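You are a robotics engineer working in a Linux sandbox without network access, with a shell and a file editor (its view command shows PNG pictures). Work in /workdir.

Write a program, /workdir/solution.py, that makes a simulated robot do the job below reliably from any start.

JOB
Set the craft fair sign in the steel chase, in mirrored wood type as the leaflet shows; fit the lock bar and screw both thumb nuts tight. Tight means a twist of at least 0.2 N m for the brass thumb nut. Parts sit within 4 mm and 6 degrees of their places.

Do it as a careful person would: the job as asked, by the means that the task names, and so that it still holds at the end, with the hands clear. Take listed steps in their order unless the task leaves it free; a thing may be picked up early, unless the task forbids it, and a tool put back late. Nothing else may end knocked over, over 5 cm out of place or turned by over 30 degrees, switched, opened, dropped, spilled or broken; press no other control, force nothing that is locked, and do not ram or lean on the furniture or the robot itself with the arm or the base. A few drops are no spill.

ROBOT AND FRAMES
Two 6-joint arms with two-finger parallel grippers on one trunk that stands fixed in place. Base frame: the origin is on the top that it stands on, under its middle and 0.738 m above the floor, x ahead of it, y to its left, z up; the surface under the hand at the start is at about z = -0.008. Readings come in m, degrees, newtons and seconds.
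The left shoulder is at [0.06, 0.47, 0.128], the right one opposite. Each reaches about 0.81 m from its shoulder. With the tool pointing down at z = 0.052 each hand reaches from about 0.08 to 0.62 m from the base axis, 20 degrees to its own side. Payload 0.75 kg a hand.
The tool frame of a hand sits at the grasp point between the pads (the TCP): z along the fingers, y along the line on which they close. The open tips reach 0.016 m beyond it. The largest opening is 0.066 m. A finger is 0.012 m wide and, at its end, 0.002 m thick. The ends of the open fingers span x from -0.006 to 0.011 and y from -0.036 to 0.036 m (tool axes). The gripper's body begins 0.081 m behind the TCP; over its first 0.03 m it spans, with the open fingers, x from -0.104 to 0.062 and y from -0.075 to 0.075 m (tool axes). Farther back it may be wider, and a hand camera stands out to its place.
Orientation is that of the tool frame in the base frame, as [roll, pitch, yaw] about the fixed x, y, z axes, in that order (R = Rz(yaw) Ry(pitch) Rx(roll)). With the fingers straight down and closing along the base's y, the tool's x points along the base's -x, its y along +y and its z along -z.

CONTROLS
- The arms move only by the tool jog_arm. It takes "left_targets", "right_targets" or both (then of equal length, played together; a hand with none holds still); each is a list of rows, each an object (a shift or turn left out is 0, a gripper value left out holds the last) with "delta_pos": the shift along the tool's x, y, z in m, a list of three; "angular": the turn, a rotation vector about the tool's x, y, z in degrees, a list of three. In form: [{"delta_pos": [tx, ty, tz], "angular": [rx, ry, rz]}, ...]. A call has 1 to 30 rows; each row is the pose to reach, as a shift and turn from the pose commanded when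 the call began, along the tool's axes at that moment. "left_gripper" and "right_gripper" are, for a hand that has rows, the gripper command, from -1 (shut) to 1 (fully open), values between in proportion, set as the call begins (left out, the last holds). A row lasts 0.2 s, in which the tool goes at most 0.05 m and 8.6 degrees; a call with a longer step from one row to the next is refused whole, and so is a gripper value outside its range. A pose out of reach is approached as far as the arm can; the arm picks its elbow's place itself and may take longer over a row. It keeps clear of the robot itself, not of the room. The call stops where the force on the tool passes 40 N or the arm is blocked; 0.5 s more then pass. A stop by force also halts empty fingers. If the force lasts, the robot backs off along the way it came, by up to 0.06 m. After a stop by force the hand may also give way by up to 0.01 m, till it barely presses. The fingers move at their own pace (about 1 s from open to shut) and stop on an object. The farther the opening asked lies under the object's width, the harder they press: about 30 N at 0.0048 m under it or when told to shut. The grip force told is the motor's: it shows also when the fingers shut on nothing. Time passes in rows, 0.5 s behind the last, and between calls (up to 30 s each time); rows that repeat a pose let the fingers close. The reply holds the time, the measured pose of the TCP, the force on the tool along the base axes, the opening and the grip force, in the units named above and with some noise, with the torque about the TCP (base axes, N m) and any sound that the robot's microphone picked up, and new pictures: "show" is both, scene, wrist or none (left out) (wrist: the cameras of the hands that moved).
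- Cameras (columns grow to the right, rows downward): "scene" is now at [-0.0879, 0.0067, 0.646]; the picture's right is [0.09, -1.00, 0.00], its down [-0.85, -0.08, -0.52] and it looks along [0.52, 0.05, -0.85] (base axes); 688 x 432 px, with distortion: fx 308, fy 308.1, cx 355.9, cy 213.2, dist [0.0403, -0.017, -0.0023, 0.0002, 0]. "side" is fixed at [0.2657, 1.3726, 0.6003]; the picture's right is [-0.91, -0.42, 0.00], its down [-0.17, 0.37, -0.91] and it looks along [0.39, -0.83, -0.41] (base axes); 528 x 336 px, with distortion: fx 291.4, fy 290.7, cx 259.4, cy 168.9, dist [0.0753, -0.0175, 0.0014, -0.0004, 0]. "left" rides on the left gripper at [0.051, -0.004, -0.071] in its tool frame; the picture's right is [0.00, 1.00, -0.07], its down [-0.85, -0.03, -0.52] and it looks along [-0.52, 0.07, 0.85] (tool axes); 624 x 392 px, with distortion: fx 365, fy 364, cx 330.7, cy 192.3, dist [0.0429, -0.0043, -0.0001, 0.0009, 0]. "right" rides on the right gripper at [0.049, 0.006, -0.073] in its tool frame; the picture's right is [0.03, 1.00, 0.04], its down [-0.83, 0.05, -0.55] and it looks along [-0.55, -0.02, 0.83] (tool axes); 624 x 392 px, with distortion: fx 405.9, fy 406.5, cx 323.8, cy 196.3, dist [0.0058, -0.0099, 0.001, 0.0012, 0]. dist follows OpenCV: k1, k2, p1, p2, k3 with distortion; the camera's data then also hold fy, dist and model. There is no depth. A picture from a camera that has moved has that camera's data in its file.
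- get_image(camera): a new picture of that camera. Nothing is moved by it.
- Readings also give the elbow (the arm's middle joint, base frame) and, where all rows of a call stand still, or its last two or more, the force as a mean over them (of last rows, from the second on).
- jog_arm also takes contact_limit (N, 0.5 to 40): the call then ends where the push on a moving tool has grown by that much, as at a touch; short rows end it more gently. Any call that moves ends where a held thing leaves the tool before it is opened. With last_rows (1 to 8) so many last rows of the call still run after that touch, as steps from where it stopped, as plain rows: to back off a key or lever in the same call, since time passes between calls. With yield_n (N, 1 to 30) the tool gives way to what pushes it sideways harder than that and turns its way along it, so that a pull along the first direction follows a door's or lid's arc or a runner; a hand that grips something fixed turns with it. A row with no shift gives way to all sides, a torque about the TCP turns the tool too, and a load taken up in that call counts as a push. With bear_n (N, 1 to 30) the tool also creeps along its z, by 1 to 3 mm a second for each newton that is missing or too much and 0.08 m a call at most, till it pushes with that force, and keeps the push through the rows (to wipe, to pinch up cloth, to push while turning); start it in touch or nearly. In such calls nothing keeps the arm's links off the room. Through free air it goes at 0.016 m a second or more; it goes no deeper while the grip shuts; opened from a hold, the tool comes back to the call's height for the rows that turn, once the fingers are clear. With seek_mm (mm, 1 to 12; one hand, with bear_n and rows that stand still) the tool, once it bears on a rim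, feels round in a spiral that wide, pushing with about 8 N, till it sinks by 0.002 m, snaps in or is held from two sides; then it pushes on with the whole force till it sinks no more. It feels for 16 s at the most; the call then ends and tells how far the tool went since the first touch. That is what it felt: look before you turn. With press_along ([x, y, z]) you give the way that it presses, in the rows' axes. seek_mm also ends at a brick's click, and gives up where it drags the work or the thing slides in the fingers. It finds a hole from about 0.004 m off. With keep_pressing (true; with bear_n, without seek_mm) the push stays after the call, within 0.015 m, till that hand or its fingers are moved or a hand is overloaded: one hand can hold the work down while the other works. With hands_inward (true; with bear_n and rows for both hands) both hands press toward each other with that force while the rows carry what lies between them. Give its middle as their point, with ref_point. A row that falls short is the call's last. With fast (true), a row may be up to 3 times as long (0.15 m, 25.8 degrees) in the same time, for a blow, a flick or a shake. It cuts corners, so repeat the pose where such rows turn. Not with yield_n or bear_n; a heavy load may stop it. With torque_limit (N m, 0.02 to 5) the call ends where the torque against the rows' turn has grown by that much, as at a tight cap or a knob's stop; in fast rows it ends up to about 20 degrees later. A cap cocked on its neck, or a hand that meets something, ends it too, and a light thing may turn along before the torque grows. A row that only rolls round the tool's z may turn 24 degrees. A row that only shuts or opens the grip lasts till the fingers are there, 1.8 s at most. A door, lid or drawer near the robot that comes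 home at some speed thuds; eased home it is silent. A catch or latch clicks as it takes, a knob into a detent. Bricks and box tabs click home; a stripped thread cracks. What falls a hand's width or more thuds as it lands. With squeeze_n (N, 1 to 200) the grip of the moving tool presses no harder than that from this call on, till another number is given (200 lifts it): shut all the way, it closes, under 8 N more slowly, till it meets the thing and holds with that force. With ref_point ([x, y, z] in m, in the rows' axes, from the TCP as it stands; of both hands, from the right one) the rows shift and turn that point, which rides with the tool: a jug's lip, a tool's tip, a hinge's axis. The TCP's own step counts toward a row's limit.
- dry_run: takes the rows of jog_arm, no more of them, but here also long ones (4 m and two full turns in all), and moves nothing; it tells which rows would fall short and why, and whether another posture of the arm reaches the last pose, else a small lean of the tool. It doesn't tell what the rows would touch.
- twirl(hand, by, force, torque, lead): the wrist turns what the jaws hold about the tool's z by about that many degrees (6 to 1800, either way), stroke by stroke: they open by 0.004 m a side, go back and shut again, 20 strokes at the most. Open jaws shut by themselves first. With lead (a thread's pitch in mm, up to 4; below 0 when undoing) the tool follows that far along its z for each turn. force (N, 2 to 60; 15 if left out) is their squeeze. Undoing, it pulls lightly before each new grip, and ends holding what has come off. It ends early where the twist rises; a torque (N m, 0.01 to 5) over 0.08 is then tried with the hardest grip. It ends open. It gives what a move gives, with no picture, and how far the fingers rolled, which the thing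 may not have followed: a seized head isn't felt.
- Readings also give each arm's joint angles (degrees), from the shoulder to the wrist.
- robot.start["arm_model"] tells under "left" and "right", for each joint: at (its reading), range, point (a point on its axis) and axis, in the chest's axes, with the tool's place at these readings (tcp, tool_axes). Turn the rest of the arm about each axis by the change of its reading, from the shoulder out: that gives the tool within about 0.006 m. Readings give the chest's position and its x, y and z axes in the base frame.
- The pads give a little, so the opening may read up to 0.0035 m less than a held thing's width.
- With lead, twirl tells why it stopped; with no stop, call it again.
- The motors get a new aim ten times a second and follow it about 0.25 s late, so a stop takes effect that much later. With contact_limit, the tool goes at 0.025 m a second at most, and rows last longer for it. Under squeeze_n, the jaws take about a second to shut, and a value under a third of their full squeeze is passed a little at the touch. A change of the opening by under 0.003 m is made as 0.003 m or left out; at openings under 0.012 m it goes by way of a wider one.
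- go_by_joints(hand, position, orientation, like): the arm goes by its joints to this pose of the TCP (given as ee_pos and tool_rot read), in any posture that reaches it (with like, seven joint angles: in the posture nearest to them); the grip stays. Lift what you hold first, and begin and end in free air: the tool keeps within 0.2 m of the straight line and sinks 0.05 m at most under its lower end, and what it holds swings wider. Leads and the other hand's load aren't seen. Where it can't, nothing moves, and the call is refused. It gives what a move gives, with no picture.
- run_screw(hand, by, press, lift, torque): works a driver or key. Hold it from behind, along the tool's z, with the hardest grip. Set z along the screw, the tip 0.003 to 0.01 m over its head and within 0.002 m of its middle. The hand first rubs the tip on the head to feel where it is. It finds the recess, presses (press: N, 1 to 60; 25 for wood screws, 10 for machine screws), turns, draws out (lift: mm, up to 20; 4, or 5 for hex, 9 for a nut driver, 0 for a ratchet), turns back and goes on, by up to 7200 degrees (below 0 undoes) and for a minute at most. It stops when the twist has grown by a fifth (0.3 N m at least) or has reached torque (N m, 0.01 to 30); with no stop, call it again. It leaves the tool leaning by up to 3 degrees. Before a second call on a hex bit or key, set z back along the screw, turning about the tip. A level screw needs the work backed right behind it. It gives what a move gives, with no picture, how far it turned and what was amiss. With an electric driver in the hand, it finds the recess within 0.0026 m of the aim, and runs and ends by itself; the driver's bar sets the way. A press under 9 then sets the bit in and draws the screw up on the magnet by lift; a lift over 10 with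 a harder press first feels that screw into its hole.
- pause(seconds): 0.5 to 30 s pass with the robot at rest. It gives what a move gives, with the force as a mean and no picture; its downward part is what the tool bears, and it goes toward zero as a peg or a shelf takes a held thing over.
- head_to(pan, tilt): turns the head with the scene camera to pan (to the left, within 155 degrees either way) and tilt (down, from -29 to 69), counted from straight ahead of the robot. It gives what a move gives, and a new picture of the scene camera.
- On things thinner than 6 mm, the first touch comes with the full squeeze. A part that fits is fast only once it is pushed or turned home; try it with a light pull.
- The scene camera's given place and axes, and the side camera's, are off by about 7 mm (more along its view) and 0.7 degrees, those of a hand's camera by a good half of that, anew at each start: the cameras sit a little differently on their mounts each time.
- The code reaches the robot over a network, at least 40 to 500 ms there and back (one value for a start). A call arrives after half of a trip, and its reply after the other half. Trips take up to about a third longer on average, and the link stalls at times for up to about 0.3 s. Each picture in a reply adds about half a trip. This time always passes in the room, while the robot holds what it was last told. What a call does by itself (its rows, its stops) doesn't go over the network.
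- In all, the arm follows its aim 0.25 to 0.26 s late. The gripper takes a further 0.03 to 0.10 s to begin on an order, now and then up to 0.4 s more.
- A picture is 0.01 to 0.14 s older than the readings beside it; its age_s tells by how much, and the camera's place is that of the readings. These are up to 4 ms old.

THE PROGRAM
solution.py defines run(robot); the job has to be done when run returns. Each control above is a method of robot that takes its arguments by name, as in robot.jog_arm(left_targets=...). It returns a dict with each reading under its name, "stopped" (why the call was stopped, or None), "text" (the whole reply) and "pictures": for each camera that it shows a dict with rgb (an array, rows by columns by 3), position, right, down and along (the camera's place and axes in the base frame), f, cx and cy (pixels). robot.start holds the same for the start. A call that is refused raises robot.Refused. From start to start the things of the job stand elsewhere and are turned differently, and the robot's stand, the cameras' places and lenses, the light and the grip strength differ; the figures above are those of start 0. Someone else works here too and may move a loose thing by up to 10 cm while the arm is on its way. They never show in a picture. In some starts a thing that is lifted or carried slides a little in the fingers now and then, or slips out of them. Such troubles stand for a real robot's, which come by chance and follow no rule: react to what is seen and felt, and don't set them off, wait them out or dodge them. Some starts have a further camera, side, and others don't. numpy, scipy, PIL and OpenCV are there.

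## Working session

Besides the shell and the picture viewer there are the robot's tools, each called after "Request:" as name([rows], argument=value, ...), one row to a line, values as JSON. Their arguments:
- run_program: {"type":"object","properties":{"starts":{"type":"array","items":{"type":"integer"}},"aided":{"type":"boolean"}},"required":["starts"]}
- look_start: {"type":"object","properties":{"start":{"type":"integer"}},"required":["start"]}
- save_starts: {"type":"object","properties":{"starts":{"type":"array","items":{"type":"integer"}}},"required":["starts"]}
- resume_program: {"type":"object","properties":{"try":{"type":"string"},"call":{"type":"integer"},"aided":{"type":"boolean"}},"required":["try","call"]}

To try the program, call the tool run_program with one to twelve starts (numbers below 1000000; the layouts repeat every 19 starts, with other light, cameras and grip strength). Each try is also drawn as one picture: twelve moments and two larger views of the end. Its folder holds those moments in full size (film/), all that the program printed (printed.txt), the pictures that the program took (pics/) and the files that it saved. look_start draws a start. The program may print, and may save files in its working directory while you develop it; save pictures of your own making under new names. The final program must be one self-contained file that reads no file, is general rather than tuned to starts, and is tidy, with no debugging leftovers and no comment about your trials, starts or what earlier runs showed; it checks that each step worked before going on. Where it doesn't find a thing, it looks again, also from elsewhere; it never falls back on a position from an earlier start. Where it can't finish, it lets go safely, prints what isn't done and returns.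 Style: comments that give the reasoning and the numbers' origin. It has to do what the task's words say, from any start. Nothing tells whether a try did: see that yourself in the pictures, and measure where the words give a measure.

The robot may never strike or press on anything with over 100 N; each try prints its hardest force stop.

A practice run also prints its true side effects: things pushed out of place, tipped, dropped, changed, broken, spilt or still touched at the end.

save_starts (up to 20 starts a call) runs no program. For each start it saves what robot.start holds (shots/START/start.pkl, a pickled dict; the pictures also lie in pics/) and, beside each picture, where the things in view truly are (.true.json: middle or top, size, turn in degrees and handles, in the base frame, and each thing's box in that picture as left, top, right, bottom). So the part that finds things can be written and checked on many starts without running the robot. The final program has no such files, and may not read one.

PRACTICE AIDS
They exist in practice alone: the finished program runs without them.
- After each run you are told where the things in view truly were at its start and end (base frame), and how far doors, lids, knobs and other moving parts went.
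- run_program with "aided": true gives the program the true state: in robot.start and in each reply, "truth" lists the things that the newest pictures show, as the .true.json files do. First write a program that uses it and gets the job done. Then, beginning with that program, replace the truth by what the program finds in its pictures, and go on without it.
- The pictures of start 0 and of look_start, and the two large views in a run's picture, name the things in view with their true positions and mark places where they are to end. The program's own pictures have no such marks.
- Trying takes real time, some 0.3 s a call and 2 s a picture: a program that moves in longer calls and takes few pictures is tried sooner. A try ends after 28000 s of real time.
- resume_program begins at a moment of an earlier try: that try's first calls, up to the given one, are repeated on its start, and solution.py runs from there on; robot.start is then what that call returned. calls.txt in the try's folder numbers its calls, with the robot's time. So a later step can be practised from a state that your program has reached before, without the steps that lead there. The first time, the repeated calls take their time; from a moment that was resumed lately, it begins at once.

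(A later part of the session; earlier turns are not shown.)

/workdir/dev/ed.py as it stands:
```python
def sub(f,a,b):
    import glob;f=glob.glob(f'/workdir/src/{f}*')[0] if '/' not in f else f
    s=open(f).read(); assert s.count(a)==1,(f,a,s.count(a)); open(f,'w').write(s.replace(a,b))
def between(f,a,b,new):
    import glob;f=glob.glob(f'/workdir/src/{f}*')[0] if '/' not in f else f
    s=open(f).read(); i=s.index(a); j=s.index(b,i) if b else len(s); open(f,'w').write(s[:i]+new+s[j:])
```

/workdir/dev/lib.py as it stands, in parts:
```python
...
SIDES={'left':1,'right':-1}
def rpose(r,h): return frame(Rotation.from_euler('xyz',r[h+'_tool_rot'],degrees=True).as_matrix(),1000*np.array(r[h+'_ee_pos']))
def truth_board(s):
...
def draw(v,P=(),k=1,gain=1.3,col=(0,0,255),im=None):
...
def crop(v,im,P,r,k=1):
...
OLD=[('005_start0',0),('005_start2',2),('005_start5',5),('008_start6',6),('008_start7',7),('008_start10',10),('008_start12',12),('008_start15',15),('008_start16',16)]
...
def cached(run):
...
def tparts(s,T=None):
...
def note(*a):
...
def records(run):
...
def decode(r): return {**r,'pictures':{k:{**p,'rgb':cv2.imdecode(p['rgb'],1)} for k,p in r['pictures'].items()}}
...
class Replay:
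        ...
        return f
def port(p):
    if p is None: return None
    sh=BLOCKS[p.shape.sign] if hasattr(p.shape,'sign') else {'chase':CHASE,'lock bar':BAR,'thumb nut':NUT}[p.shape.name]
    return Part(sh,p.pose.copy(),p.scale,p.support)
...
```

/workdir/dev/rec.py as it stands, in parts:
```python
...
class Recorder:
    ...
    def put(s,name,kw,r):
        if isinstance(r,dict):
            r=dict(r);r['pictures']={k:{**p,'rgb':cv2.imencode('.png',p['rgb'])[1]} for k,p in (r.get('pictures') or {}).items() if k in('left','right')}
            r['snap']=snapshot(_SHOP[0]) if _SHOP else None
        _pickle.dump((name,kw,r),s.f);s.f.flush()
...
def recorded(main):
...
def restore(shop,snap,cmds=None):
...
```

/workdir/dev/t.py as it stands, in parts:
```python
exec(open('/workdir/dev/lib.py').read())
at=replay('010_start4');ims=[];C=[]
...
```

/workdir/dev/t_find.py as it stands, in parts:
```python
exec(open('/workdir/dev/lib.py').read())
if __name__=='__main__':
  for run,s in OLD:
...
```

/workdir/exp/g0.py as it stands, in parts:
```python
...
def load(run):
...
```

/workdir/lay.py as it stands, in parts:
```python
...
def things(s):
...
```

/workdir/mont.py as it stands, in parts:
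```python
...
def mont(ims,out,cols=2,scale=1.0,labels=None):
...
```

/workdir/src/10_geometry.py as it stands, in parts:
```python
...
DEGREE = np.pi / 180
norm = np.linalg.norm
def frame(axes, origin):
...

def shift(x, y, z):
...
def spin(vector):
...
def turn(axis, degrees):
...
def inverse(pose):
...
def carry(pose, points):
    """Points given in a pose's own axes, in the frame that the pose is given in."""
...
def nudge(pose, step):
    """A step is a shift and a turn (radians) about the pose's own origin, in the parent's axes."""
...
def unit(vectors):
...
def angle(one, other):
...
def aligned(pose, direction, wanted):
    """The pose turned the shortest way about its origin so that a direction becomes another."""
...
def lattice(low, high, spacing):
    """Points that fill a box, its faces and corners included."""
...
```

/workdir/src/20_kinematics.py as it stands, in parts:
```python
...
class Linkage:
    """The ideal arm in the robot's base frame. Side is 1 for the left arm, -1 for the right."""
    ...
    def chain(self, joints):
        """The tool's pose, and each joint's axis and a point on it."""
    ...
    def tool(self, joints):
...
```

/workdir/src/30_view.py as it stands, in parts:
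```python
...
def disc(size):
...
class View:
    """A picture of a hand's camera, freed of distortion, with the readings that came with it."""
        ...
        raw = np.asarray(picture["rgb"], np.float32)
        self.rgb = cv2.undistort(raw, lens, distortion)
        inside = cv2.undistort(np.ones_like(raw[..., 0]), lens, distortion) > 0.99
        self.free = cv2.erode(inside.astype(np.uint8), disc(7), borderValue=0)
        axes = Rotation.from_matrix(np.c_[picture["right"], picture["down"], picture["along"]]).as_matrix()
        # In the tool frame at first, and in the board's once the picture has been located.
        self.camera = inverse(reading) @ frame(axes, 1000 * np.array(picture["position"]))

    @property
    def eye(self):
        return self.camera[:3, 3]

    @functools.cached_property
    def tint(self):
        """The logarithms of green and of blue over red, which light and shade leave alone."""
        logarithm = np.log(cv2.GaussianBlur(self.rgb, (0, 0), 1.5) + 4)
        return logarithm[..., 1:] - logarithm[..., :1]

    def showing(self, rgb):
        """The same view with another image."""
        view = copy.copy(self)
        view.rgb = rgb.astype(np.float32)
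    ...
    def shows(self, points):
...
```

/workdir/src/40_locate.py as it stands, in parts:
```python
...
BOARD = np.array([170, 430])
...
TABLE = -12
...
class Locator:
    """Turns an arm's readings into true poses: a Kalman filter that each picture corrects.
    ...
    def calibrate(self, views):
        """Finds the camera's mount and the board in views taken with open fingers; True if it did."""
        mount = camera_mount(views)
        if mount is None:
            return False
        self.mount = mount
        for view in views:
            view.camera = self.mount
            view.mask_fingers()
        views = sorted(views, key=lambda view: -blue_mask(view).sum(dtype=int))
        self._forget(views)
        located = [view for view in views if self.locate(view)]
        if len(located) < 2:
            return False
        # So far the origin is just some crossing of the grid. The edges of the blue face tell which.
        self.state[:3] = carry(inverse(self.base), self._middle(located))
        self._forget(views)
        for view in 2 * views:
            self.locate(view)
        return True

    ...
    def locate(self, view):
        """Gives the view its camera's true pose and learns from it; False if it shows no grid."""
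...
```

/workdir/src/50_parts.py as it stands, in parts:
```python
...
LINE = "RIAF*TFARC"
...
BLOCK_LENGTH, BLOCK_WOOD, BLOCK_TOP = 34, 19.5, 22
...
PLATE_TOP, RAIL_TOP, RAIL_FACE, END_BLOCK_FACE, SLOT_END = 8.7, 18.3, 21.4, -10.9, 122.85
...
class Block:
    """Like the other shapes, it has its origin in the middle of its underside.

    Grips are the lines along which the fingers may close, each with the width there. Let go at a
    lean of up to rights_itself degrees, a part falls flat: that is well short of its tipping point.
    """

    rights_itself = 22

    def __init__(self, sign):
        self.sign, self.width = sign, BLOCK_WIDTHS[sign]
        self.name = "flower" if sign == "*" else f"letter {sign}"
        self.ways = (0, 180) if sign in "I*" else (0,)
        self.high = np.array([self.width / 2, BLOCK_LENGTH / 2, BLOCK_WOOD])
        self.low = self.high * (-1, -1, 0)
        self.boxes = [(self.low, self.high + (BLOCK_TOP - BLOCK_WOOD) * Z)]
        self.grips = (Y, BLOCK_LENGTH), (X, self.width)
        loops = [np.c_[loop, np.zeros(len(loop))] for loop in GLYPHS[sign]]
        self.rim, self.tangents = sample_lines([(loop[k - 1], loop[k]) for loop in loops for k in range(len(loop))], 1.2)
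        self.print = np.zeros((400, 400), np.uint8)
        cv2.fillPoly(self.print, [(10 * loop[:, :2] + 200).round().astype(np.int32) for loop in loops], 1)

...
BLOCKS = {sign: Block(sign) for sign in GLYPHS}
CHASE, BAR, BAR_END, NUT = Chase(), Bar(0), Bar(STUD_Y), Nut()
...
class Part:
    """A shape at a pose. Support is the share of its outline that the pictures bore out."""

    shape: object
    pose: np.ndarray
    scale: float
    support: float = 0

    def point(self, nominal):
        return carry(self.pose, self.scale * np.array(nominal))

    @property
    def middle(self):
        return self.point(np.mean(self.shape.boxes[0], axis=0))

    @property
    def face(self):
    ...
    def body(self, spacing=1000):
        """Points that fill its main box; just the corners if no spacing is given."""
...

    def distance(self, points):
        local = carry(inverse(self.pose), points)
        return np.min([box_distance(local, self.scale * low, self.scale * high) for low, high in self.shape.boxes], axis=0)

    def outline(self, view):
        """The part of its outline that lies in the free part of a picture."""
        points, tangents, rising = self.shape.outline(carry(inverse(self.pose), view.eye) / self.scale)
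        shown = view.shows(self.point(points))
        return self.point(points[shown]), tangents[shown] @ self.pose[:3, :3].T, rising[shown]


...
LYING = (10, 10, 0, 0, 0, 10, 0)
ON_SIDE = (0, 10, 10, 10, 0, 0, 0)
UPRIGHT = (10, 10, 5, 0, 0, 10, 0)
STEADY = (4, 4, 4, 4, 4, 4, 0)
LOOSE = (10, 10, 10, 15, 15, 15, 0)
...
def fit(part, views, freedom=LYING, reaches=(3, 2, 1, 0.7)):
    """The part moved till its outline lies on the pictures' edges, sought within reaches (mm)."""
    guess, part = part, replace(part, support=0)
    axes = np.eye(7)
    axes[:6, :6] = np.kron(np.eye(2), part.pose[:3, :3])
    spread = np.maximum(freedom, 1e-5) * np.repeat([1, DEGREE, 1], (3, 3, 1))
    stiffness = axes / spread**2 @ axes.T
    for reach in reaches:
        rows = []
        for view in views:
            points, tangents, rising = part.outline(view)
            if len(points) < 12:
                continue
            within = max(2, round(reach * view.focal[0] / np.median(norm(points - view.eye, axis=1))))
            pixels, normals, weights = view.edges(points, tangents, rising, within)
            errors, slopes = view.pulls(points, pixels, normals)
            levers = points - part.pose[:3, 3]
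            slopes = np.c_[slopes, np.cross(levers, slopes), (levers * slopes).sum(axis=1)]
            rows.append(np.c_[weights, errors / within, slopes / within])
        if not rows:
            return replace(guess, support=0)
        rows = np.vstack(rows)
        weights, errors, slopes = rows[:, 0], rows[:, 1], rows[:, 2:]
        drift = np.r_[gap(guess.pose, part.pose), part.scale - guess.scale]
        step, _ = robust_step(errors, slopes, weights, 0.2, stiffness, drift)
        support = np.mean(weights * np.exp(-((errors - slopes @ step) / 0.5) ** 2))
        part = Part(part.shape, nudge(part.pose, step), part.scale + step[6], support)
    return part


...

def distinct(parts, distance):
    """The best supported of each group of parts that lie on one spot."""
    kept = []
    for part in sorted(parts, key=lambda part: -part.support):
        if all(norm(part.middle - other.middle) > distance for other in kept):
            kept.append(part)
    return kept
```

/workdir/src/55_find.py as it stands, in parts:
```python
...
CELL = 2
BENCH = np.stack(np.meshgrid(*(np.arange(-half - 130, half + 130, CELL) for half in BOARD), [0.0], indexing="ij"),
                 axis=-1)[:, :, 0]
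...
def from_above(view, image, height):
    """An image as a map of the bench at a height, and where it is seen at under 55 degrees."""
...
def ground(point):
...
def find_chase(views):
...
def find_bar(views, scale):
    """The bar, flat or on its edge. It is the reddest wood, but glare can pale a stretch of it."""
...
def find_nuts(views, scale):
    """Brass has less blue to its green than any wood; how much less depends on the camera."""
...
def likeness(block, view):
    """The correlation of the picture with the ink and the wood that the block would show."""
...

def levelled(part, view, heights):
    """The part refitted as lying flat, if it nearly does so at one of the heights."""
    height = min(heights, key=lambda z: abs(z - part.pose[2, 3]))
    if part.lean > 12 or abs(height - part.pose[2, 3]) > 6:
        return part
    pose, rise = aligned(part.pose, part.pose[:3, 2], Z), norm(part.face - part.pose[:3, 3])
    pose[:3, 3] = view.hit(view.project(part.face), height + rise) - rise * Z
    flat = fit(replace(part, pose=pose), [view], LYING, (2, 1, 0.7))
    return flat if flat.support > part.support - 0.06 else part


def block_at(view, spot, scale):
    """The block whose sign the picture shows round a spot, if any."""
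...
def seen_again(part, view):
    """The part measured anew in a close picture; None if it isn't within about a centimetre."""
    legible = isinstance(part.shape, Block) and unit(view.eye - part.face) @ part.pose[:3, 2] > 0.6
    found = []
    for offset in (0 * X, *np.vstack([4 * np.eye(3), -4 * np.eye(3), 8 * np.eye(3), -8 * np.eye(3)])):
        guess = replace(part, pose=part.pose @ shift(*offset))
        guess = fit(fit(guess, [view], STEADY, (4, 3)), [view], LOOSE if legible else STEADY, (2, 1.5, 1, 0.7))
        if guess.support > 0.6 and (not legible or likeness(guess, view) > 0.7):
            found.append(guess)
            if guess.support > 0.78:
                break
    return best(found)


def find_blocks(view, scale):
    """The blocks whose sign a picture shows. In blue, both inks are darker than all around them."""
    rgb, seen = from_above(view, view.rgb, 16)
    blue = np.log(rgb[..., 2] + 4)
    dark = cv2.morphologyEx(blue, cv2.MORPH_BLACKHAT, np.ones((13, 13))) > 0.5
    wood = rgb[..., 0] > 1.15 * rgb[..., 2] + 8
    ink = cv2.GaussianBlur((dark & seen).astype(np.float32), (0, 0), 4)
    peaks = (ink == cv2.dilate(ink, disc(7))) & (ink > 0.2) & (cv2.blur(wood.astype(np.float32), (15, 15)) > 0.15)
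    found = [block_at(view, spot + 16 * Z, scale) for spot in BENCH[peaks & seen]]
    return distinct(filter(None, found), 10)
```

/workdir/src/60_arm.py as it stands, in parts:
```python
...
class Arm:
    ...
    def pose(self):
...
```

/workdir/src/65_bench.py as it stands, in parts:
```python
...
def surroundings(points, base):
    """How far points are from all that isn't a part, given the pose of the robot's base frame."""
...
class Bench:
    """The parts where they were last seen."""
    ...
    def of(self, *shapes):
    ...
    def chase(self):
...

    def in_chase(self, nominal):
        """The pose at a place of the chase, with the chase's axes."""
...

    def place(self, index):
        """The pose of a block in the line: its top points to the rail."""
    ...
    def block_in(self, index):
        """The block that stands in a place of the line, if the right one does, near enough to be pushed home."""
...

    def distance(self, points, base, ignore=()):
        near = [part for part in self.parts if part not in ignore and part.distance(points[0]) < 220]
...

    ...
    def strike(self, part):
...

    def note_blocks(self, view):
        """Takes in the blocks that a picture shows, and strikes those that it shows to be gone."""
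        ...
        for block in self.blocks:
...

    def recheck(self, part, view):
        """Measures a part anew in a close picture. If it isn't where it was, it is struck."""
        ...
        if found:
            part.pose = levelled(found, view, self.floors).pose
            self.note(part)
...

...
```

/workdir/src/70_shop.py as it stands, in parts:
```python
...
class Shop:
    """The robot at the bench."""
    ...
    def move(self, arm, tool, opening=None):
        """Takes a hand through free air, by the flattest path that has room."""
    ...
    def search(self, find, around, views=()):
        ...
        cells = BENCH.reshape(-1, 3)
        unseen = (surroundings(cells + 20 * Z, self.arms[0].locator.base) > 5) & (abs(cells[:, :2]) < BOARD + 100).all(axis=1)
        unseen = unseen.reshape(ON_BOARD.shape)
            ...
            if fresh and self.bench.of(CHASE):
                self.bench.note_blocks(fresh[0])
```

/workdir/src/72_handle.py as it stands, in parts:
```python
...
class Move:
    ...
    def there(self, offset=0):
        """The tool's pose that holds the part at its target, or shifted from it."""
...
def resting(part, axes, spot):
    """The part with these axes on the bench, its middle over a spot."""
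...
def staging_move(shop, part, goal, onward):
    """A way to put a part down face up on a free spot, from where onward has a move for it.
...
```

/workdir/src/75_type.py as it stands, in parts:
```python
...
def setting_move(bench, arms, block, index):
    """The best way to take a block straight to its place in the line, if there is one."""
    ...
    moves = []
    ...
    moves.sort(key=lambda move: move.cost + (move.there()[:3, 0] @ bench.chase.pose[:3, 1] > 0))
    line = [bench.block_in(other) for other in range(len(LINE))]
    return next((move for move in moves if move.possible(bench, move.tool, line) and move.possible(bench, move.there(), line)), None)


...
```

```bash
cd /workdir && cat runs/011_start4/notes.txt | cut -c1-200
python3 - <<'E'
s=open('/workdir/dev/lib.py').read()
i=s.index('def port(')
s=s[:i]+'''_src=open('/workdir/dev/rec.py').read();exec(_src[_src.index('def restore'):_src.index('run=recorded(run)')])
def replay(run):
    """at(n): the view of picture call n with the program's state before it (.shop, .bench)."""
    d=glob.glob(f'/workdir/runs/{run}')[0];R=records(run)
    def snap(n): return next((r['snap'] for _,_,r in R[n:] if isinstance(r,dict) and r['snap'] and r['snap'][0]),None) or pickle.load(open(d+'/last.pkl','rb'))
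    def shop_at(n,k=None):
        shop=Shop(Replay(R,0));shop.rig.reply=R[n][2];restore(shop,snap(k or n));return shop
    def at(n,h=None):
        r=decode(R[n][2]);h=h or list(r['pictures'])[0];i=h=='right';v=View(r['pictures'][h],rpose(r,h),1000*r[h+'_width'])
        v.shop=shop_at(n);v.bench=v.shop.bench;v.arm=v.shop.arms[i];v.ok=v.arm.locator.locate(v);v.tool=v.arm.pose;v.h=h;v.n=n;v.truth=r.get('truth',[]);return v
    at.calls=[n for n,(_,_,r) in enumerate(R) if n and isinstance(r,dict) and r['pictures']];at.R=R;at.shop=shop_at;at.snap=snap
    return at
'''
open('/workdir/dev/lib.py','w').write(s)
E
cat > dev/t_plan.py <<'E'
# plans the whole job on the true layouts, without a robot
exec(open('/workdir/dev/lib.py').read())
NOTES=False
def truth_shop(s):
    class Rb: start=pickle.load(open(f'/workdir/shots/{s}/start.pkl','rb'))
    shop=Shop(Rb);B=truth_board(s)
    if B is None: B=shift(*{1:(350,83,3),5:(365,83,11)}[s])
    for a in shop.arms: a.locator.state[:4]=*B[:3,3],np.arctan2(B[1,0],B[0,0]);a.locator.mount=View(Rb.start['pictures'][a.name],a.reading,66).camera
    T=things(s);sc=[t for t in T if 'chase' in t['name']][0]['size'][0]/.3626;I=inverse(B)
    for t in T:
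        n=t['name'];sh=CHASE if 'chase' in n else BAR if 'bar' in n else NUT if 'nut' in n else BLOCKS['*'] if 'flower' in n else BLOCKS[n.split()[1].upper()] if 'letter' in n else None
        if not sh: continue
        c=carry(I,np.array(t['centre'])*1000);R=(I@turn(Z,t['yaw']+90*(sh in(CHASE,BAR))))[:3,:3]
        if t['tilt']>2:
            out=np.eye(3)[(abs(c[:2])-BOARD).argmax()]*np.sign(c)
            if t['tilt']>80: R=turn(Z,np.degrees(np.arctan2(out[1],out[0]))+(0 if sh is BAR else 30))[:3,:3]
            R=spin(np.cross(Z,out)*t['tilt']*DEGREE)@R
        p=Part(sh,frame(R,0),sc);p.pose[:3,3]=c-p.middle
        if t['tilt']<2: p.pose[2,3]=ground(c)
        shop.bench.parts.append(p)
    return shop
def lay(bench,move):
    part=move.part;part.pose=move.target
    if not move.final:
        upright = max((*part.pose[:3, :3].T, *-part.pose[:3, :3].T), key=lambda axis: axis[2])
        part.pose = resting(part, aligned(part.pose, upright, Z)[:3, :3], part.middle * (1, 1, 0)).pose
    return move.arm.name[0]+''.join(str(round(angle(t[:3,2],-Z)))+'/' for t in (move.tool,move.there())).replace('0/0/','',angle(move.tool[:3,2],-Z)<1)+('' if move.final else str(tuple(int(x) for x in part.middle[:2])).replace(' ',''))
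if __name__=='__main__':
  for s in map(int,sys.argv[1:] or range(19)):
    shop=truth_shop(s);b=shop.bench;out=[];t0=time.time();tm=0
    for i,sign in enumerate(LINE):
        line=[b.block_in(k) for k in range(10)];o=sign+':'
        blk=min([x for x in b.of(BLOCKS[sign]) if x not in line],key=lambda x:norm(x.middle-b.place(i)[:3,3]))
        direct=lambda on,p:setting_move(on,shop.arms,p,i)
        for k in range(4):
            t1=time.time()
            try: m=direct(b,blk) or staging_move(shop,blk,b.place(i)[:3,3],direct)
            except Stuck: o+='STUCK%s'%carry(inverse(shop.arms[0].locator.base),blk.middle).round();blk.pose=b.place(i);break
            tm=max(tm,time.time()-t1);o+=lay(b,m)
            if m.final: break
        out.append(o)
    print(s,' '.join(out),'%.0fs max %.1f'%(time.time()-t0,tm))
E
python3 dev/t_plan.py
```

```text
30 mount [-1.38  4.2  -6.02 -0.3   0.03 -0.33] 1.00 0.07
44 mount [ 0.63 -4.9   0.47  0.05  0.19  0.03] 1.00 0.06
44 survey 1.00 RFAITTCA*FR 2 1
44 move letter R [-62. 285.  11.] 0 left True [-40. 110.   9.] tilt 0 0
49   down [-0.18 -1.24  0.2 ]
51   shut (np.float64(-1.1), array([-0.68,  0.18, -0.96]))
54   held [-1.23  0.04 -0.81 -0.08 -0.38 -0.26] 0.87
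54   chase [-0.19  0.05 -0.05] 0.80 119
56   low [-4.23 -1.63  0.84]
57   home [-0.39 -0.88 -0.12] [-1.0, -2.6, 13.1]
60   chase [-0.01  0.    0.  ] 0.82 144
60   placed True [-0.27 -0.8   0.    0.   -0.   -0.24]
60   off 0 [-0.25 -0.8   0.    0.19]
61 end: sim 157.20 real 127.70 cpu 23.02Traceback (most recent call last):
  File "/workdir/dev/t_plan.py", line 39, in <module>
    tm=max(tm,time.time()-t1);o+=lay(b,m)
                                 ~~~^^^^^
  File "/workdir/dev/t_plan.py", line 27, in lay
    return move.arm.name[0]+''.join(str(round(angle(t[:3,2],-Z)))+'/' for t in (move.tool,move.there())).replace('0/0/','',angle(move.tool[:3,2],-Z)<1)+('' if move.final else str(tuple(int(x) for x in part.middle[:2])).replace(' ',''))
                            ~~~~~~~~~~~~~~~~~~~~~~~~~~~~~~~~~~~~~~~~~~~~~~~~~~~~~~~~~~~~~~~~~~~~~~~~~~~~~~~~~~~~^^^^^^^^^^^^^^^^^^^^^^^^^^^^^^^^^^^^^^^
TypeError: 'numpy.bool' object cannot be interpreted as an integer
```

```bash
cd /workdir && sed -i "s/,angle(move.tool\[:3,2\],-Z)<1)/,int(angle(move.tool[:3,2],-Z)<1))/" dev/t_plan.py && python3 dev/t_plan.py; cat > dev/t.py <<'E'
exec(open('/workdir/dev/lib.py').read())
at=replay('011_start4');shop=at.shop(60,61);b=shop.bench
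for p in b.parts: print(p.shape.name,p.middle.round(),round(p.lean),round(p.support,2))
E
python3 dev/t.py
```

```text
0 R:r(36,-74)l I:l A:l F:l *:r20/20/ T:l F:r10/10/ A:r R:r C:l 0s max 0.1
1 R:l I:l A:l F:l *:r20/20/ T:l F:r10/10/ A:r R:r C:r 0s max 0.0
2 R:l I:l1/32/(-81,281)l A:r20/20/ F:l *:r10/10/ T:l F:r A:r R:r C:l10/10/ 0s max 0.1
3 R:l I:l A:r(36,-103)l F:l *:r20/20/ T:r10/10/ F:l A:l R:r C:r 0s max 0.2
4 R:l I:l A:r(36,-74)l10/10/ F:l *:r20/20/ T:l F:r A:l R:r C:r 0s max 0.2
5 R:r I:l A:r F:r *:r10/10/ T:l F:l A:r(-140,-237)l20/20/ R:l C:l 1s max 0.4
6 R:r(-140,-222)l20/20/ I:l13/13/(-81,237)l A:l F:l *:r20/20/ T:l F:l A:r10/10/ R:STUCK[ 163. -202.   12.] C:r 1s max 0.7
7 R:r(36,-29)l I:l A:r20/20/ F:l13/17/(36,29)l *:l T:l F:l A:r R:r C:l10/10/ 0s max 0.1
8 R:r(-110,-237)l20/20/ I:l A:l F:l *:r(-125,-237)l20/20/ T:l F:r10/10/ A:r10/10/ R:r C:l 2s max 1.6
9 R:r(-140,-207)l20/20/ I:l A:r20/20/ F:l *:l T:l F:r A:r R:r C:l10/10/ 0s max 0.2
10 R:r(-140,-148)l I:l A:l F:l *:r11/39/(-140,-207)l T:r(-140,-162)l F:l A:r20/20/ R:r20/20/ C:l(-125,133)l 1s max 0.2
11 R:r(51,-44)l10/10/ I:l A:l F:l *:r10/10/ T:l F:r A:r R:r C:l10/10/ 3s max 2.8
chase [-44.   0.   4.] 0 0.93
lock bar [-141.  -90.    6.] 0 0.75
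thumb nut [138. 123.   8.] 0 0.99
thumb nut [100. -45.   8.] 0 0.98
letter F [ 30. 308.  11.] 0 0.88
letter A [-71. 401.  11.] 0 0.88
letter I [-145.  414.   17.] 63 0.67
letter T [-129.  212.   11.] 0 0.86
letter T [-248.  291.   10.] 90 0.65
letter C [ -30. -391.   11.] 0 0.85
letter A [ -54. -236.   11.] 0 0.88
flower [  42. -223.   11.] 0 0.91
letter F [ -74. -327.   11.] 0 0.9
letter R [  22. -322.   11.] 0 0.92
letter R [-40. 109.  20.] 0 0.95Traceback (most recent call last):
  File "/workdir/dev/t_plan.py", line 33, in <module>
    blk=min([x for x in b.of(BLOCKS[sign]) if x not in line],key=lambda x:norm(x.middle-b.place(i)[:3,3]))
ValueError: min() iterable argument is empty
```

```bash
cd /workdir && python3 - <<'E'
exec(open('/workdir/dev/ed.py').read())
sub('50','''    """

    rights_itself = 22

    def __init__(self, sign):''','''    """

    def __init__(self, sign):''')
sub('50','''        self.grips = (Y, BLOCK_LENGTH), (X, self.width)
''','''        self.grips = (Y, BLOCK_LENGTH), (X, self.width)
        self.rights_itself = np.arctan2(self.width, BLOCK_TOP) / DEGREE - 10
''')
sub('50','''    """A shape at a pose. Support is the share of its outline that the pictures bore out."""
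''','''    """A shape at a pose. Support is the share of its outline that the pictures bore out.

    Of an unread block only the wood has been seen, and on which side its sign is.
    """
''')
sub('50','''    support: float = 0
''','''    support: float = 0
    unread: bool = False
''')
sub('50','''        shown = view.shows(self.point(points))
''','''        shown = view.shows(self.point(points)) & ~(rising & self.unread)
''')
sub('50','''    def distance(self, points):''','''    def legible(self, view):
        return isinstance(self.shape, Block) and not self.unread and unit(view.eye - self.face) @ self.pose[:3, 2] > 0.6

    def showing(self, views):
        return [view for view in views if view.shows(self.body()).all() and unit(view.eye - self.middle)[2] > 0.3]

    def distance(self, points):''')
sub('55','''    legible = isinstance(part.shape, Block) and unit(view.eye - part.face) @ part.pose[:3, 2] > 0.6
    found = []
''','''    legible, found = part.legible(view), []
''')
between('55','def find_blocks',None,'''@functools.lru_cache(maxsize=24)
def blocks_in(view, scale):
    """The blocks whose sign a picture shows. In blue, both inks are darker than all around them."""
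    rgb, seen = from_above(view, view.rgb, 16)
    blue = np.log(rgb[..., 2] + 4)
    dark = cv2.morphologyEx(blue, cv2.MORPH_BLACKHAT, np.ones((13, 13))) > 0.5
    wood = rgb[..., 0] > 1.15 * rgb[..., 2] + 8
    ink = cv2.GaussianBlur((dark & seen).astype(np.float32), (0, 0), 4)
    peaks = (ink == cv2.dilate(ink, disc(7))) & (ink > 0.2) & (cv2.blur(wood.astype(np.float32), (15, 15)) > 0.15)
    found = [block_at(view, spot + 16 * Z, scale) for spot in BENCH[peaks & seen]]
    return [levelled(block, view) for block in distinct(filter(None, found), 10)]


def find_blocks(views, scale):
    """The blocks that one picture shows and the others bear out."""
    merits = {}
    for block in itertools.chain(*(blocks_in(view, scale) for view in views)):
        showing = block.showing(views)
        block = fit(block, showing, LOOSE if block.lean > 1 else LYING)
        merit = sum(likeness(block, view) - 0.35 for view in showing if block.legible(view))
        if merit > 0.45 and block.support > 0.5 and -4 < block.body()[:, 2].min() - TABLE < 50:
            merits[block] = merit + 0.2 * (block.lean < 1)
    return distinct(merits, 14, merits.get)


def oblongs(views, size):
    """The level poses at which the bench best shows the rim of a box's top, with how well it does."""
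    ground_map = np.where((abs(BENCH[..., :2]) < BOARD).all(axis=2, keepdims=True), 0, TABLE)
    slopes, count = 0, 0.5
    for view in views:
        # In the mean of the views only those edges stay sharp that are truly at this height.
        light, seen = from_above(view, np.log(cv2.GaussianBlur(view.rgb, (0, 0), 1.2) + 10), ground_map + size[2])
        seen = cv2.erode(seen.astype(np.uint8), disc(3))[..., None]
        slopes, count = slopes + seen * np.array(np.gradient(light, axis=(0, 1))), count + seen
    slopes = (slopes / count).astype(np.float32)
    yaws, scores = range(0, 180, 12), []
    for yaw in yaws:
        axes, sides = turn(Z, yaw)[:2, :2], []
        cells = lattice((-24, -24), (24, 24), CELL).reshape(25, 25, 2) @ axes
        for across, along in ((0, 1), (1, 0)):
            step, drift = (norm(np.tensordot(axes[:, k], slopes, 1), axis=2) for k in (across, along))
            edge = np.clip((step - drift) / 0.1, 0, 1).astype(np.float32)
            for side in (0.5, -0.5):
                line = np.maximum(CELL - abs(cells[..., across] - side * size[across]), 0)
                line *= abs(cells[..., along]) < size[along] / 2 - CELL
                sides.append(cv2.filter2D(edge, -1, line / line.sum()))
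        scores.append(np.prod(np.add(sides, 0.15), axis=0))
    score = np.max(scores, axis=0)
    peaks = (score == cv2.dilate(score, disc(9))) & (score > 0.08)
    return [(value, shift(*spot[:2], ground(spot)) @ turn(Z, yaws[index]))
            for value, spot, index in zip(score[peaks], BENCH[peaks], np.argmax(scores, axis=0)[peaks])]


def inkiness(block, views):
    """Over 0 if the views show ink where the block has its sign, under 0 if they show bare wood."""
    face = block.point(lattice(block.shape.high * (-0.7, -0.7, 1.05), block.shape.high * (0.7, 0.7, 1.05), 2))
    votes = []
    for view in views:
        wood = view.at(view.rgb, block.middle * (1, 1, 0) + block.body()[:, 2].max() * Z)[0]
        colours = view.at(view.rgb, face) + 4
        # Shade darkens the wood but keeps it warm; black ink is grey, and red ink has little green.
        ink = (colours[:, 1] < 0.4 * wood[1]) & ((colours[:, 2] > 0.7 * colours[:, 0]) | (colours[:, 1] < 0.4 * colours[:, 0]))
        votes.append(max(0, unit(view.eye - block.face) @ block.pose[:3, 2]) * (ink.mean() - 0.2))
    return sum(votes)


def find_unread(views, shape, scale, vacant):
    """A block that lies on a side, an end or its face, on one of the spots that vacant allows."""
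    found = []
    for lie, freedom in ((turn(Y, 90), ON_SIDE), (turn(X, 90), ON_END), (turn(X, 180), LYING)):
        size = scale * abs(lie[:3, :3]) @ (shape.high - shape.low)
        size[2] = scale * abs(lie[2, :3]) @ (shape.width, BLOCK_LENGTH, BLOCK_TOP)
        poses = [pose for _, pose in sorted(oblongs(views, size), key=lambda peak: -peak[0]) if vacant(pose[:3, 3])]
        for pose in poses[:4]:
            wood_middle = pose @ shift(0, 0, size[2] - scale * abs(lie[2, :3]) @ (shape.high - shape.low) / 2)
            for way in (0, 180):
                block = Part(shape, wood_middle @ turn(Z, way) @ lie @ shift(0, 0, -scale * BLOCK_WOOD / 2), scale, unread=True)
                showing = block.showing(views)
                if len(showing) > 1:
                    block = fit(block, showing, freedom)
                    note('  unread', block.middle.round(), block.pose[:3, 2], block.support, inkiness(block, showing), len(showing))  #DEV
                    found += [(block.support + 0.05 * np.tanh(3 * inkiness(block, showing)), block)] * int(block.support > 0.5)
    return max(found, key=lambda entry: entry[0], default=(0, None))[1]
''')
sub('50','''UPRIGHT = (''','''ON_END = (10, 0, 10, 0, 10, 0, 0)
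UPRIGHT = (''')
sub('50','part = Part(part.shape, nudge(part.pose, step), part.scale + step[6], support)','part = replace(part, pose=nudge(part.pose, step), scale=part.scale + step[6], support=support)')
between('50','def distinct',None,'''def distinct(parts, distance, merit=lambda part: part.support):
    """The best of each group of parts that lie on one spot."""
    kept = []
    for part in sorted(parts, key=merit, reverse=True):
        if all(norm(part.middle - other.middle) > distance for other in kept):
            kept.append(part)
    return kept
''')
sub('55','''def levelled(part, view, heights):
    """The part refitted as lying flat, if it nearly does so at one of the heights."""
    height = min(heights, key''','''def levelled(part, view):
    """The part refitted as lying flat, if it nearly does so on the table, the board or the chase."""
    height = min(TABLE, 0, part.scale * PLATE_TOP, key''')
between('65','    @property\n    def floors','    def in_chase','')
sub('65','levelled(found, view, self.floors)','levelled(found, view)')
between('65','    def note_blocks','    def recheck(','''    def note_blocks(self, views, base):
        """Takes in the blocks that pictures show, and strikes those that they show to be gone.

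        The blocks in the line are known from closer looks, so they are left as they are.
        """
        line = list(filter(None, self.line))
        for block in self.blocks:
            scores = [likeness(block, view) for view in block.showing(views) if block.legible(view)]
            if block not in line and scores and scores[-1] < 0.4:
                self.strike(block)
        for block in find_blocks(views, self.scale):
            if surroundings(block.middle[None], base) > 0 and all(other.distance(block.middle) > 0 for other in line):
                self.note(block)

        def vacant(spot):
            return self.distance(np.array([spot + 15 * Z]), base) > 4

        for sign, shape in BLOCKS.items():
            if len(views) > 1 and len(self.of(shape)) < LINE.count(sign):
                self.parts += filter(None, [find_unread(views, shape, self.scale, vacant)])

''')
sub('65','''    def distance(self, points, base''','''    @property
    def line(self):
        return [self.block_in(index) for index in range(len(LINE))]

    def distance(self, points, base''')
sub('70','''        for view in views:
            bench.note_blocks(view)
''','''        bench.note_blocks(views, self.base)
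''')
sub('70','self.bench.note_blocks(fresh[0])','self.bench.note_blocks(views[-6:], self.base)')
sub('70','cells + 20 * Z, self.arms[0].locator.base)','cells + 20 * Z, self.base)')
sub('70','''    @property
    def last_spot''','''    @property
    def base(self):
        return self.arms[0].locator.base

    @property
    def last_spot''')
sub('75','''    line = [bench.block_in(other) for other in range(len(LINE))]
    return next''','''    line = bench.line
    return next''')
sub('75','line = [bench.block_in(other) for other in range(len(LINE))]','line = bench.line')
E
cat > dev/t_find.py <<'E'
exec(open('/workdir/dev/lib.py').read())
def survey_views(run):
    R=records(run);out=[];L={}
    for h in SIDES:
        V=[View(decode(r)['pictures'][h],rpose(r,h),1000*r[h+'_width']) for _,_,r in R[1:] if isinstance(r,dict) and h in r['pictures'] and not r['snap'][0]]
        L[h]=Locator(Linkage(SIDES[h]));assert L[h].calibrate(V);out+=V
    return out,L
if __name__=='__main__':
  for run,s in [x for x in OLD+[('011_start4',4)] if len(sys.argv)<2 or str(x[1]) in sys.argv[1:]]:
    NOTES=False
    V,L=cached(run) if run<'009' else survey_views(run);V=[v for v in V if getattr(v,'tag','survey')=='survey'];t0=time.time()
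    NOTES=True
    b=Bench();ch=find_chase(V);b.parts=[ch,find_bar(V,ch.scale),*find_nuts(V,ch.scale)];b.note_blocks(V,L['left'].base)
    T=tparts(s);out=[]
    for p in b.blocks:
        t=min(T,key=lambda t:norm(t[1]-p.middle));d=norm(t[1]-p.middle)
        if d>2 or abs(p.lean-t[3])>3 or p.unread: out.append(f'{p.shape.sign} {p.middle.round()} lean {p.lean:.0f} z {p.pose[:3,2]} sup {p.support:.2f} ~ {t[0]} d {d:.1f} tilt {t[3]}')
    print('==',run,''.join(sorted(p.shape.sign for p in b.blocks)),'%.0fs'%(time.time()-t0),*out,sep='\n    ' if out else ' ')
    blocks_in.cache_clear()
E
python3 dev/t_find.py 2>&1 | awk '/unread/ {if ($(NF-2)<0.33) next} {print}'
```

```text
  unread [-68. 197.  17.] [-0.03 -1.   -0.  ] 0.51 -0.10 3
  unread [-68. 199.  17.] [0.03 1.   0.  ] 0.51 -0.00 3
  unread [-109.  265.   17.] [ 0.45 -0.9  -0.  ] 0.36 -0.00 2
  unread [-110.  267.   17.] [-0.45  0.9   0.  ] 0.36 -0.09 2
  unread [ -85. -147.   17.] [-0.05 -1.   -0.  ] 0.36 -0.01 2
  unread [-93. 221.  11.] [ 0. -0. -1.] 0.34 0.00 3
  unread [-93. 221.  11.] [ 0. -0. -1.] 0.34 0.00 3
==
    005_start0
    AACFFIRRT
    17s
    F [-73. 403.  11.] lean 0 z [-0. -0.  1.] sup 0.81 ~ letter f block d 2.1 tilt 0
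    I [-133.  363.   10.] lean 3 z [0.02 0.05 1.  ] sup 0.82 ~ letter i block d 2.1 tilt 0
    R [-68. 199.  17.] lean 90 z [0.03 1.   0.  ] sup 0.51 ~ letter a block d 54.6 tilt 0
  unread [-81. 223.  11.] [0.52 0.85 0.  ] 0.53 -0.08 3
  unread [-83. 220.  11.] [-0.52 -0.85 -0.  ] 0.53 -0.02 3
  unread [-22. 383.  17.] [ 0.86 -0.51  0.  ] 0.36 0.00 2
  unread [-24. 384.  17.] [-0.86  0.51  0.  ] 0.36 -0.10 2
  unread [-82. 222.  11.] [-0.  0. -1.] 0.55 0.00 3
  unread [-82. 222.  11.] [-0.  0. -1.] 0.55 0.00 3
  unread [  33. -327.   11.] [ 0.  0. -1.] 0.35 0.00 3
  unread [  33. -327.   11.] [ 0.  0. -1.] 0.35 0.00 3
==
    005_start2
    *AACFFIRRT
    16s
    C [-83. 345.  11.] lean 0 z [-0. -0.  1.] sup 0.86 ~ letter c block d 2.7 tilt 0
    R [-134.  228.   11.] lean 0 z [-0. -0.  1.] sup 0.88 ~ letter r block d 2.2 tilt 0
    T [ -3. 372.  11.] lean 0 z [-0. -0.  1.] sup 0.87 ~ letter t block d 2.4 tilt 0
    I [-181.  274.    3.] lean 33 z [-0.54  0.02  0.84] sup 0.88 ~ letter i block d 3.1 tilt 32
    F [-82. 222.  11.] lean 180 z [-0.  0. -1.] sup 0.55 ~ letter f block d 1.9 tilt 0
  unread [  12. -379.   18.] [ 1. -0.  0.] 0.44 0.00 4
  unread [   9. -379.   18.] [-1.  0. -0.] 0.44 0.16 4
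==
    005_start5
    *AAFFIRRT
    17s
    A [  30. -381.   11.] lean 0 z [-0.  0.  1.] sup 0.88 ~ letter a block d 3.9 tilt 0
    R [  28. -276.   11.] lean 0 z [-0. -0.  1.] sup 0.88 ~ letter r block d 2.9 tilt 0
    F [ -43. -427.   11.] lean 0 z [-0.  0.  1.] sup 0.86 ~ letter f block d 3.6 tilt 0
    F [ -6. 324.  11.] lean 0 z [-0.  0.  1.] sup 0.85 ~ letter f block d 2.4 tilt 0
    * [-153. -344.   11.] lean 1 z [-0.01 -0.    1.  ] sup 0.82 ~ flower block d 3.2 tilt 0
    R [-39. 397.  11.] lean 0 z [-0.  0.  1.] sup 0.89 ~ letter r block d 3.5 tilt 0
    A [-135. -231.   11.] lean 0 z [-0.  0.  1.] sup 0.93 ~ letter a block d 2.4 tilt 0
    T [-137.  372.   11.] lean 0 z [-0. -0.  1.] sup 0.90 ~ letter t block d 3.5 tilt 0
  unread [-207. -297.    1.] [-0.99  0.16 -0.  ] 0.71 0.00 2
  unread [-204. -297.    1.] [ 0.99 -0.16  0.  ] 0.71 -0.01 2
  unread [  -3. -396.   13.] [0.72 0.7  0.  ] 0.43 0.00 2
  unread [  -5. -398.   13.] [-0.72 -0.7  -0.  ] 0.43 0.25 2
  unread [   4. -396.   11.] [ 0.  0. -1.] 0.55 0.00 2
  unread [   4. -396.   11.] [ 0.  0. -1.] 0.55 0.00 2
  unread [  -7. -395.   14.] [0.69 0.73 0.  ] 0.37 0.00 2
  unread [  -8. -397.   14.] [-0.69 -0.73 -0.  ] 0.37 0.21 2
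  unread [-47. 174.  17.] [-0.05 -1.   -0.  ] 0.33 -0.11 3
  unread [   1. -398.   11.] [-0. -0. -1.] 0.55 0.00 2
  unread [   1. -398.   11.] [-0. -0. -1.] 0.55 0.00 2
==
    008_start6
    *AAFFIRRT
    24s
    F [-36. 368.  11.] lean 0 z [-0. -0.  1.] sup 0.86 ~ letter f block d 2.1 tilt 0
    I [-152.  404.   11.] lean 0 z [-0. -0.  1.] sup 0.84 ~ letter i block d 2.5 tilt 0
    F [ 11. 397.  11.] lean 0 z [-0. -0.  1.] sup 0.95 ~ letter f block d 2.5 tilt 0
    R [-207. -297.    1.] lean 90 z [-0.99  0.16 -0.  ] sup 0.71 ~ letter r block d 1.9 tilt 90
    A [   1. -398.   11.] lean 180 z [-0. -0. -1.] sup 0.55 ~ letter c block d 2.5 tilt 0
  unread [-176.  -99.   -1.] [0.05 1.   0.  ] 0.40 0.00 2
  unread [-176. -102.   -1.] [-0.03 -1.   -0.  ] 0.40 0.00 2
  unread [-178. -102.    5.] [-0.06 -1.    0.  ] 0.37 0.00 2
  unread [-178. -100.    5.] [ 0.06  1.   -0.  ] 0.37 -0.00 2
  unread [-175. -100.   -1.] [ 0.  0. -1.] 0.48 0.00 2
  unread [-175. -100.   -1.] [ 0.  0. -1.] 0.48 0.00 2
  unread [-175.  -99.   -0.] [ 0.01  1.   -0.  ] 0.45 0.00 2
  unread [-175. -101.   -0.] [-0.01 -1.    0.  ] 0.44 0.00 2
  unread [-175. -102.    5.] [-0.04 -1.    0.  ] 0.41 0.00 2
  unread [-175.  -99.    5.] [ 0.04  1.   -0.  ] 0.41 0.00 2
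  unread [-51. 396.  11.] [ 0.  0. -1.] 0.35 0.00 2
  unread [-51. 396.  11.] [ 0.  0. -1.] 0.35 0.00 2
==
    008_start7
    *AACFIRR
    20s
    C [-48. 264.  11.] lean 0 z [-0. -0.  1.] sup 0.86 ~ letter c block d 2.2 tilt 0
    I [-51. 385.  11.] lean 0 z [-0.  0.  1.] sup 0.91 ~ letter i block d 2.2 tilt 0
    F [ 62. 318.  11.] lean 0 z [-0. -0.  1.] sup 0.85 ~ letter f block d 2.5 tilt 0
    R [  32. -360.   11.] lean 0 z [-0. -0.  1.] sup 0.86 ~ letter r block d 2.2 tilt 0
    * [-92. 409.  11.] lean 0 z [-0. -0.  1.] sup 0.73 ~ flower block d 2.6 tilt 0
  unread [-56. 200.   7.] [ 0.02  1.   -0.  ] 0.39 0.12 3
  unread [-56. 198.   7.] [-0.02 -1.   -0.  ] 0.40 -0.09 3
== 008_start10 *AAFFRT 37s
  unread [-197. -199.    2.] [ 0.99  0.17 -0.  ] 0.63 -0.30 3
  unread [-200. -200.    2.] [-0.99 -0.17 -0.  ] 0.63 -0.04 3
  unread [-175. -197.   -2.] [1.   0.03 0.  ] 0.36 -0.32 3
  unread [-178. -197.   -2.] [-1.   -0.03 -0.  ] 0.35 0.00 3
  unread [-180. -197.   -1.] [-0. -0. -1.] 0.35 0.00 3
  unread [-180. -197.   -1.] [-0. -0. -1.] 0.35 0.00 3
==
    008_start12
    *AACFIRRT
    18s
    I [-72. 340.  11.] lean 0 z [-0.  0.  1.] sup 0.87 ~ letter f block d 75.6 tilt 0
    A [-200. -200.    2.] lean 90 z [-0.99 -0.17 -0.  ] sup 0.63 ~ letter a block d 0.6 tilt 90
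  unread [ -94. -452.    1.] [0.25 0.97 0.  ] 0.60 0.00 2
  unread [ -94. -455.    1.] [-0.25 -0.97 -0.  ] 0.60 0.02 2
  unread [118. 158.  13.] [0.06 1.   0.  ] 0.38 0.00 2
  unread [118. 156.  13.] [-0.06 -1.   -0.  ] 0.38 -0.04 2
  unread [ -99. -452.    5.] [ 0.24  0.97 -0.  ] 0.43 0.00 2
  unread [ -99. -454.    5.] [-0.24 -0.97  0.  ] 0.43 0.01 2
  unread [ -94. -456.   -1.] [ 0.  0. -1.] 0.53 0.00 2
  unread [ -94. -456.   -1.] [ 0.  0. -1.] 0.53 0.00 2
  unread [-75. 172.  11.] [-0. -0. -1.] 0.34 0.00 2
  unread [-75. 172.  11.] [-0. -0. -1.] 0.34 0.00 2
  unread [-70. 173.   7.] [-0.05  1.    0.  ] 0.46 0.00 2
  unread [-69. 171.   7.] [ 0.06 -1.   -0.  ] 0.46 -0.05 2
  unread [ -20. -418.   17.] [0.97 0.26 0.  ] 0.34 0.00 2
  unread [ -22. -419.   17.] [-0.97 -0.26 -0.  ] 0.34 0.11 2
  unread [ -27. -412.   11.] [ 0.  0. -1.] 0.43 0.00 2
  unread [ -27. -412.   11.] [ 0.  0. -1.] 0.43 0.00 2
  unread [118. 158.  14.] [0.07 1.   0.  ] 0.35 0.00 2
  unread [118. 155.  14.] [-0.07 -1.   -0.  ] 0.35 -0.04 2
  unread [-157. -365.   17.] [ 1.   -0.06 -0.  ] 0.33 -0.24 2
  unread [-159. -365.   17.] [-1.    0.07  0.  ] 0.33 0.00 2
==
    008_start15
    *ACFFRRT
    22s
    R [-198. -383.   -1.] lean 0 z [-0. -0.  1.] sup 0.78 ~ letter r block d 2.0 tilt 0
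    R [ -94. -455.    1.] lean 90 z [-0.25 -0.97 -0.  ] sup 0.60 ~ letter r block d 1.6 tilt 90
  unread [-190. -215.    1.] [ 0.99 -0.13 -0.  ] 0.85 -0.16 2
  unread [-193. -215.    1.] [-0.99  0.13  0.  ] 0.85 0.00 2
  unread [-52. 169.  13.] [ 0.07  1.   -0.  ] 0.39 0.00 2
  unread [-53. 167.  13.] [-0.08 -1.    0.  ] 0.39 -0.00 2
  unread [-50. 186.  17.] [-0.02 -1.   -0.  ] 0.37 -0.02 3
  unread [-50. 188.  17.] [0.02 1.   0.  ] 0.37 0.07 3
  unread [-52. 166.  17.] [-0.04 -1.    0.  ] 0.42 -0.00 2
  unread [-52. 169.  17.] [ 0.04  1.   -0.  ] 0.42 0.00 2
  unread [-190. -215.   -1.] [ 0.  0. -1.] 0.46 0.00 2
  unread [-190. -215.   -1.] [ 0.  0. -1.] 0.46 0.00 2
  unread [-50. 174.  11.] [ 0. -0. -1.] 0.33 0.00 2
  unread [-50. 174.  11.] [ 0. -0. -1.] 0.33 0.00 2
  unread [-52. 169.  12.] [ 0.09  1.   -0.  ] 0.41 0.00 2
  unread [-52. 167.  12.] [-0.09 -1.   -0.  ] 0.41 -0.01 2
  unread [-50. 186.  17.] [-0.03 -1.   -0.  ] 0.35 -0.02 3
  unread [-50. 188.  17.] [0.03 1.   0.  ] 0.35 0.06 3
  unread [-97. 206.  17.] [ 0.88  0.47 -0.  ] 0.33 0.00 2
  unread [-99. 205.  17.] [-0.88 -0.47  0.  ] 0.33 -0.09 2
  unread [-53. 166.  17.] [-0.04 -1.    0.  ] 0.43 -0.00 2
  unread [-53. 169.  17.] [ 0.05  1.   -0.  ] 0.42 0.00 2
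==
    008_start16
    *AAFFIRRT
    17s
    F [   9. -392.   11.] lean 0 z [-0. -0.  1.] sup 0.85 ~ letter f block d 2.1 tilt 0
    R [-193. -215.    1.] lean 90 z [-0.99  0.13  0.  ] sup 0.85 ~ letter r block d 1.7 tilt 90
== 011_start4 *AACFFIRRT 14s
```

```bash
cd /workdir && cat > dev/t.py <<'E'
__name__='x';exec(open('/workdir/dev/t_find.py').read())
NOTES=False;ims=[];lab=[]
for run,s in OLD:
    V,L=cached(run);V=[v for v in V if v.tag=='survey']
    ch=find_chase(V);F=find_blocks(V,ch.scale)
    for t in tparts(s):
        if 'block' in t[0] and t[3]<80 and all(norm(t[1]-p.middle)>8 for p in F):
            o=[]
            for v in V:
                if v.shows(t[1]+lattice((-12,-12,10),(12,12,10),30)).all():
                    c=[p for p in blocks_in(v,ch.scale) if norm(p.middle-t[1])<20]
                    o.append(f'{c[0].shape.sign}{c[0].lean:.0f}/{len(c[0].showing(V))}' if c else '-')
                    if not c: ims.append(crop(v,draw(v,k=2),t[1],75,2));lab.append(f'{s} {angle(v.eye-t[1],Z):.0f}')
            print(s,t[0],o)
    blocks_in.cache_clear()
mont(ims,'v/a.png',10,1,lab)
E
python3 dev/t.py
```

```text
0 flower block []
0 letter r block []
2 letter f block ['-', 'F57/3', '-', '-']
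5 letter c block ['-']
6 letter a block ['A0/0', 'A0/0']
6 letter c block ['-', '-']
7 letter t block ['-']
7 letter f block ['-', '-']
10 letter r block []
10 letter i block ['-']
10 letter c block ['-']
12 letter f block []
15 letter i block []
15 letter a block ['A0/0']
16 letter c block ['-']
```

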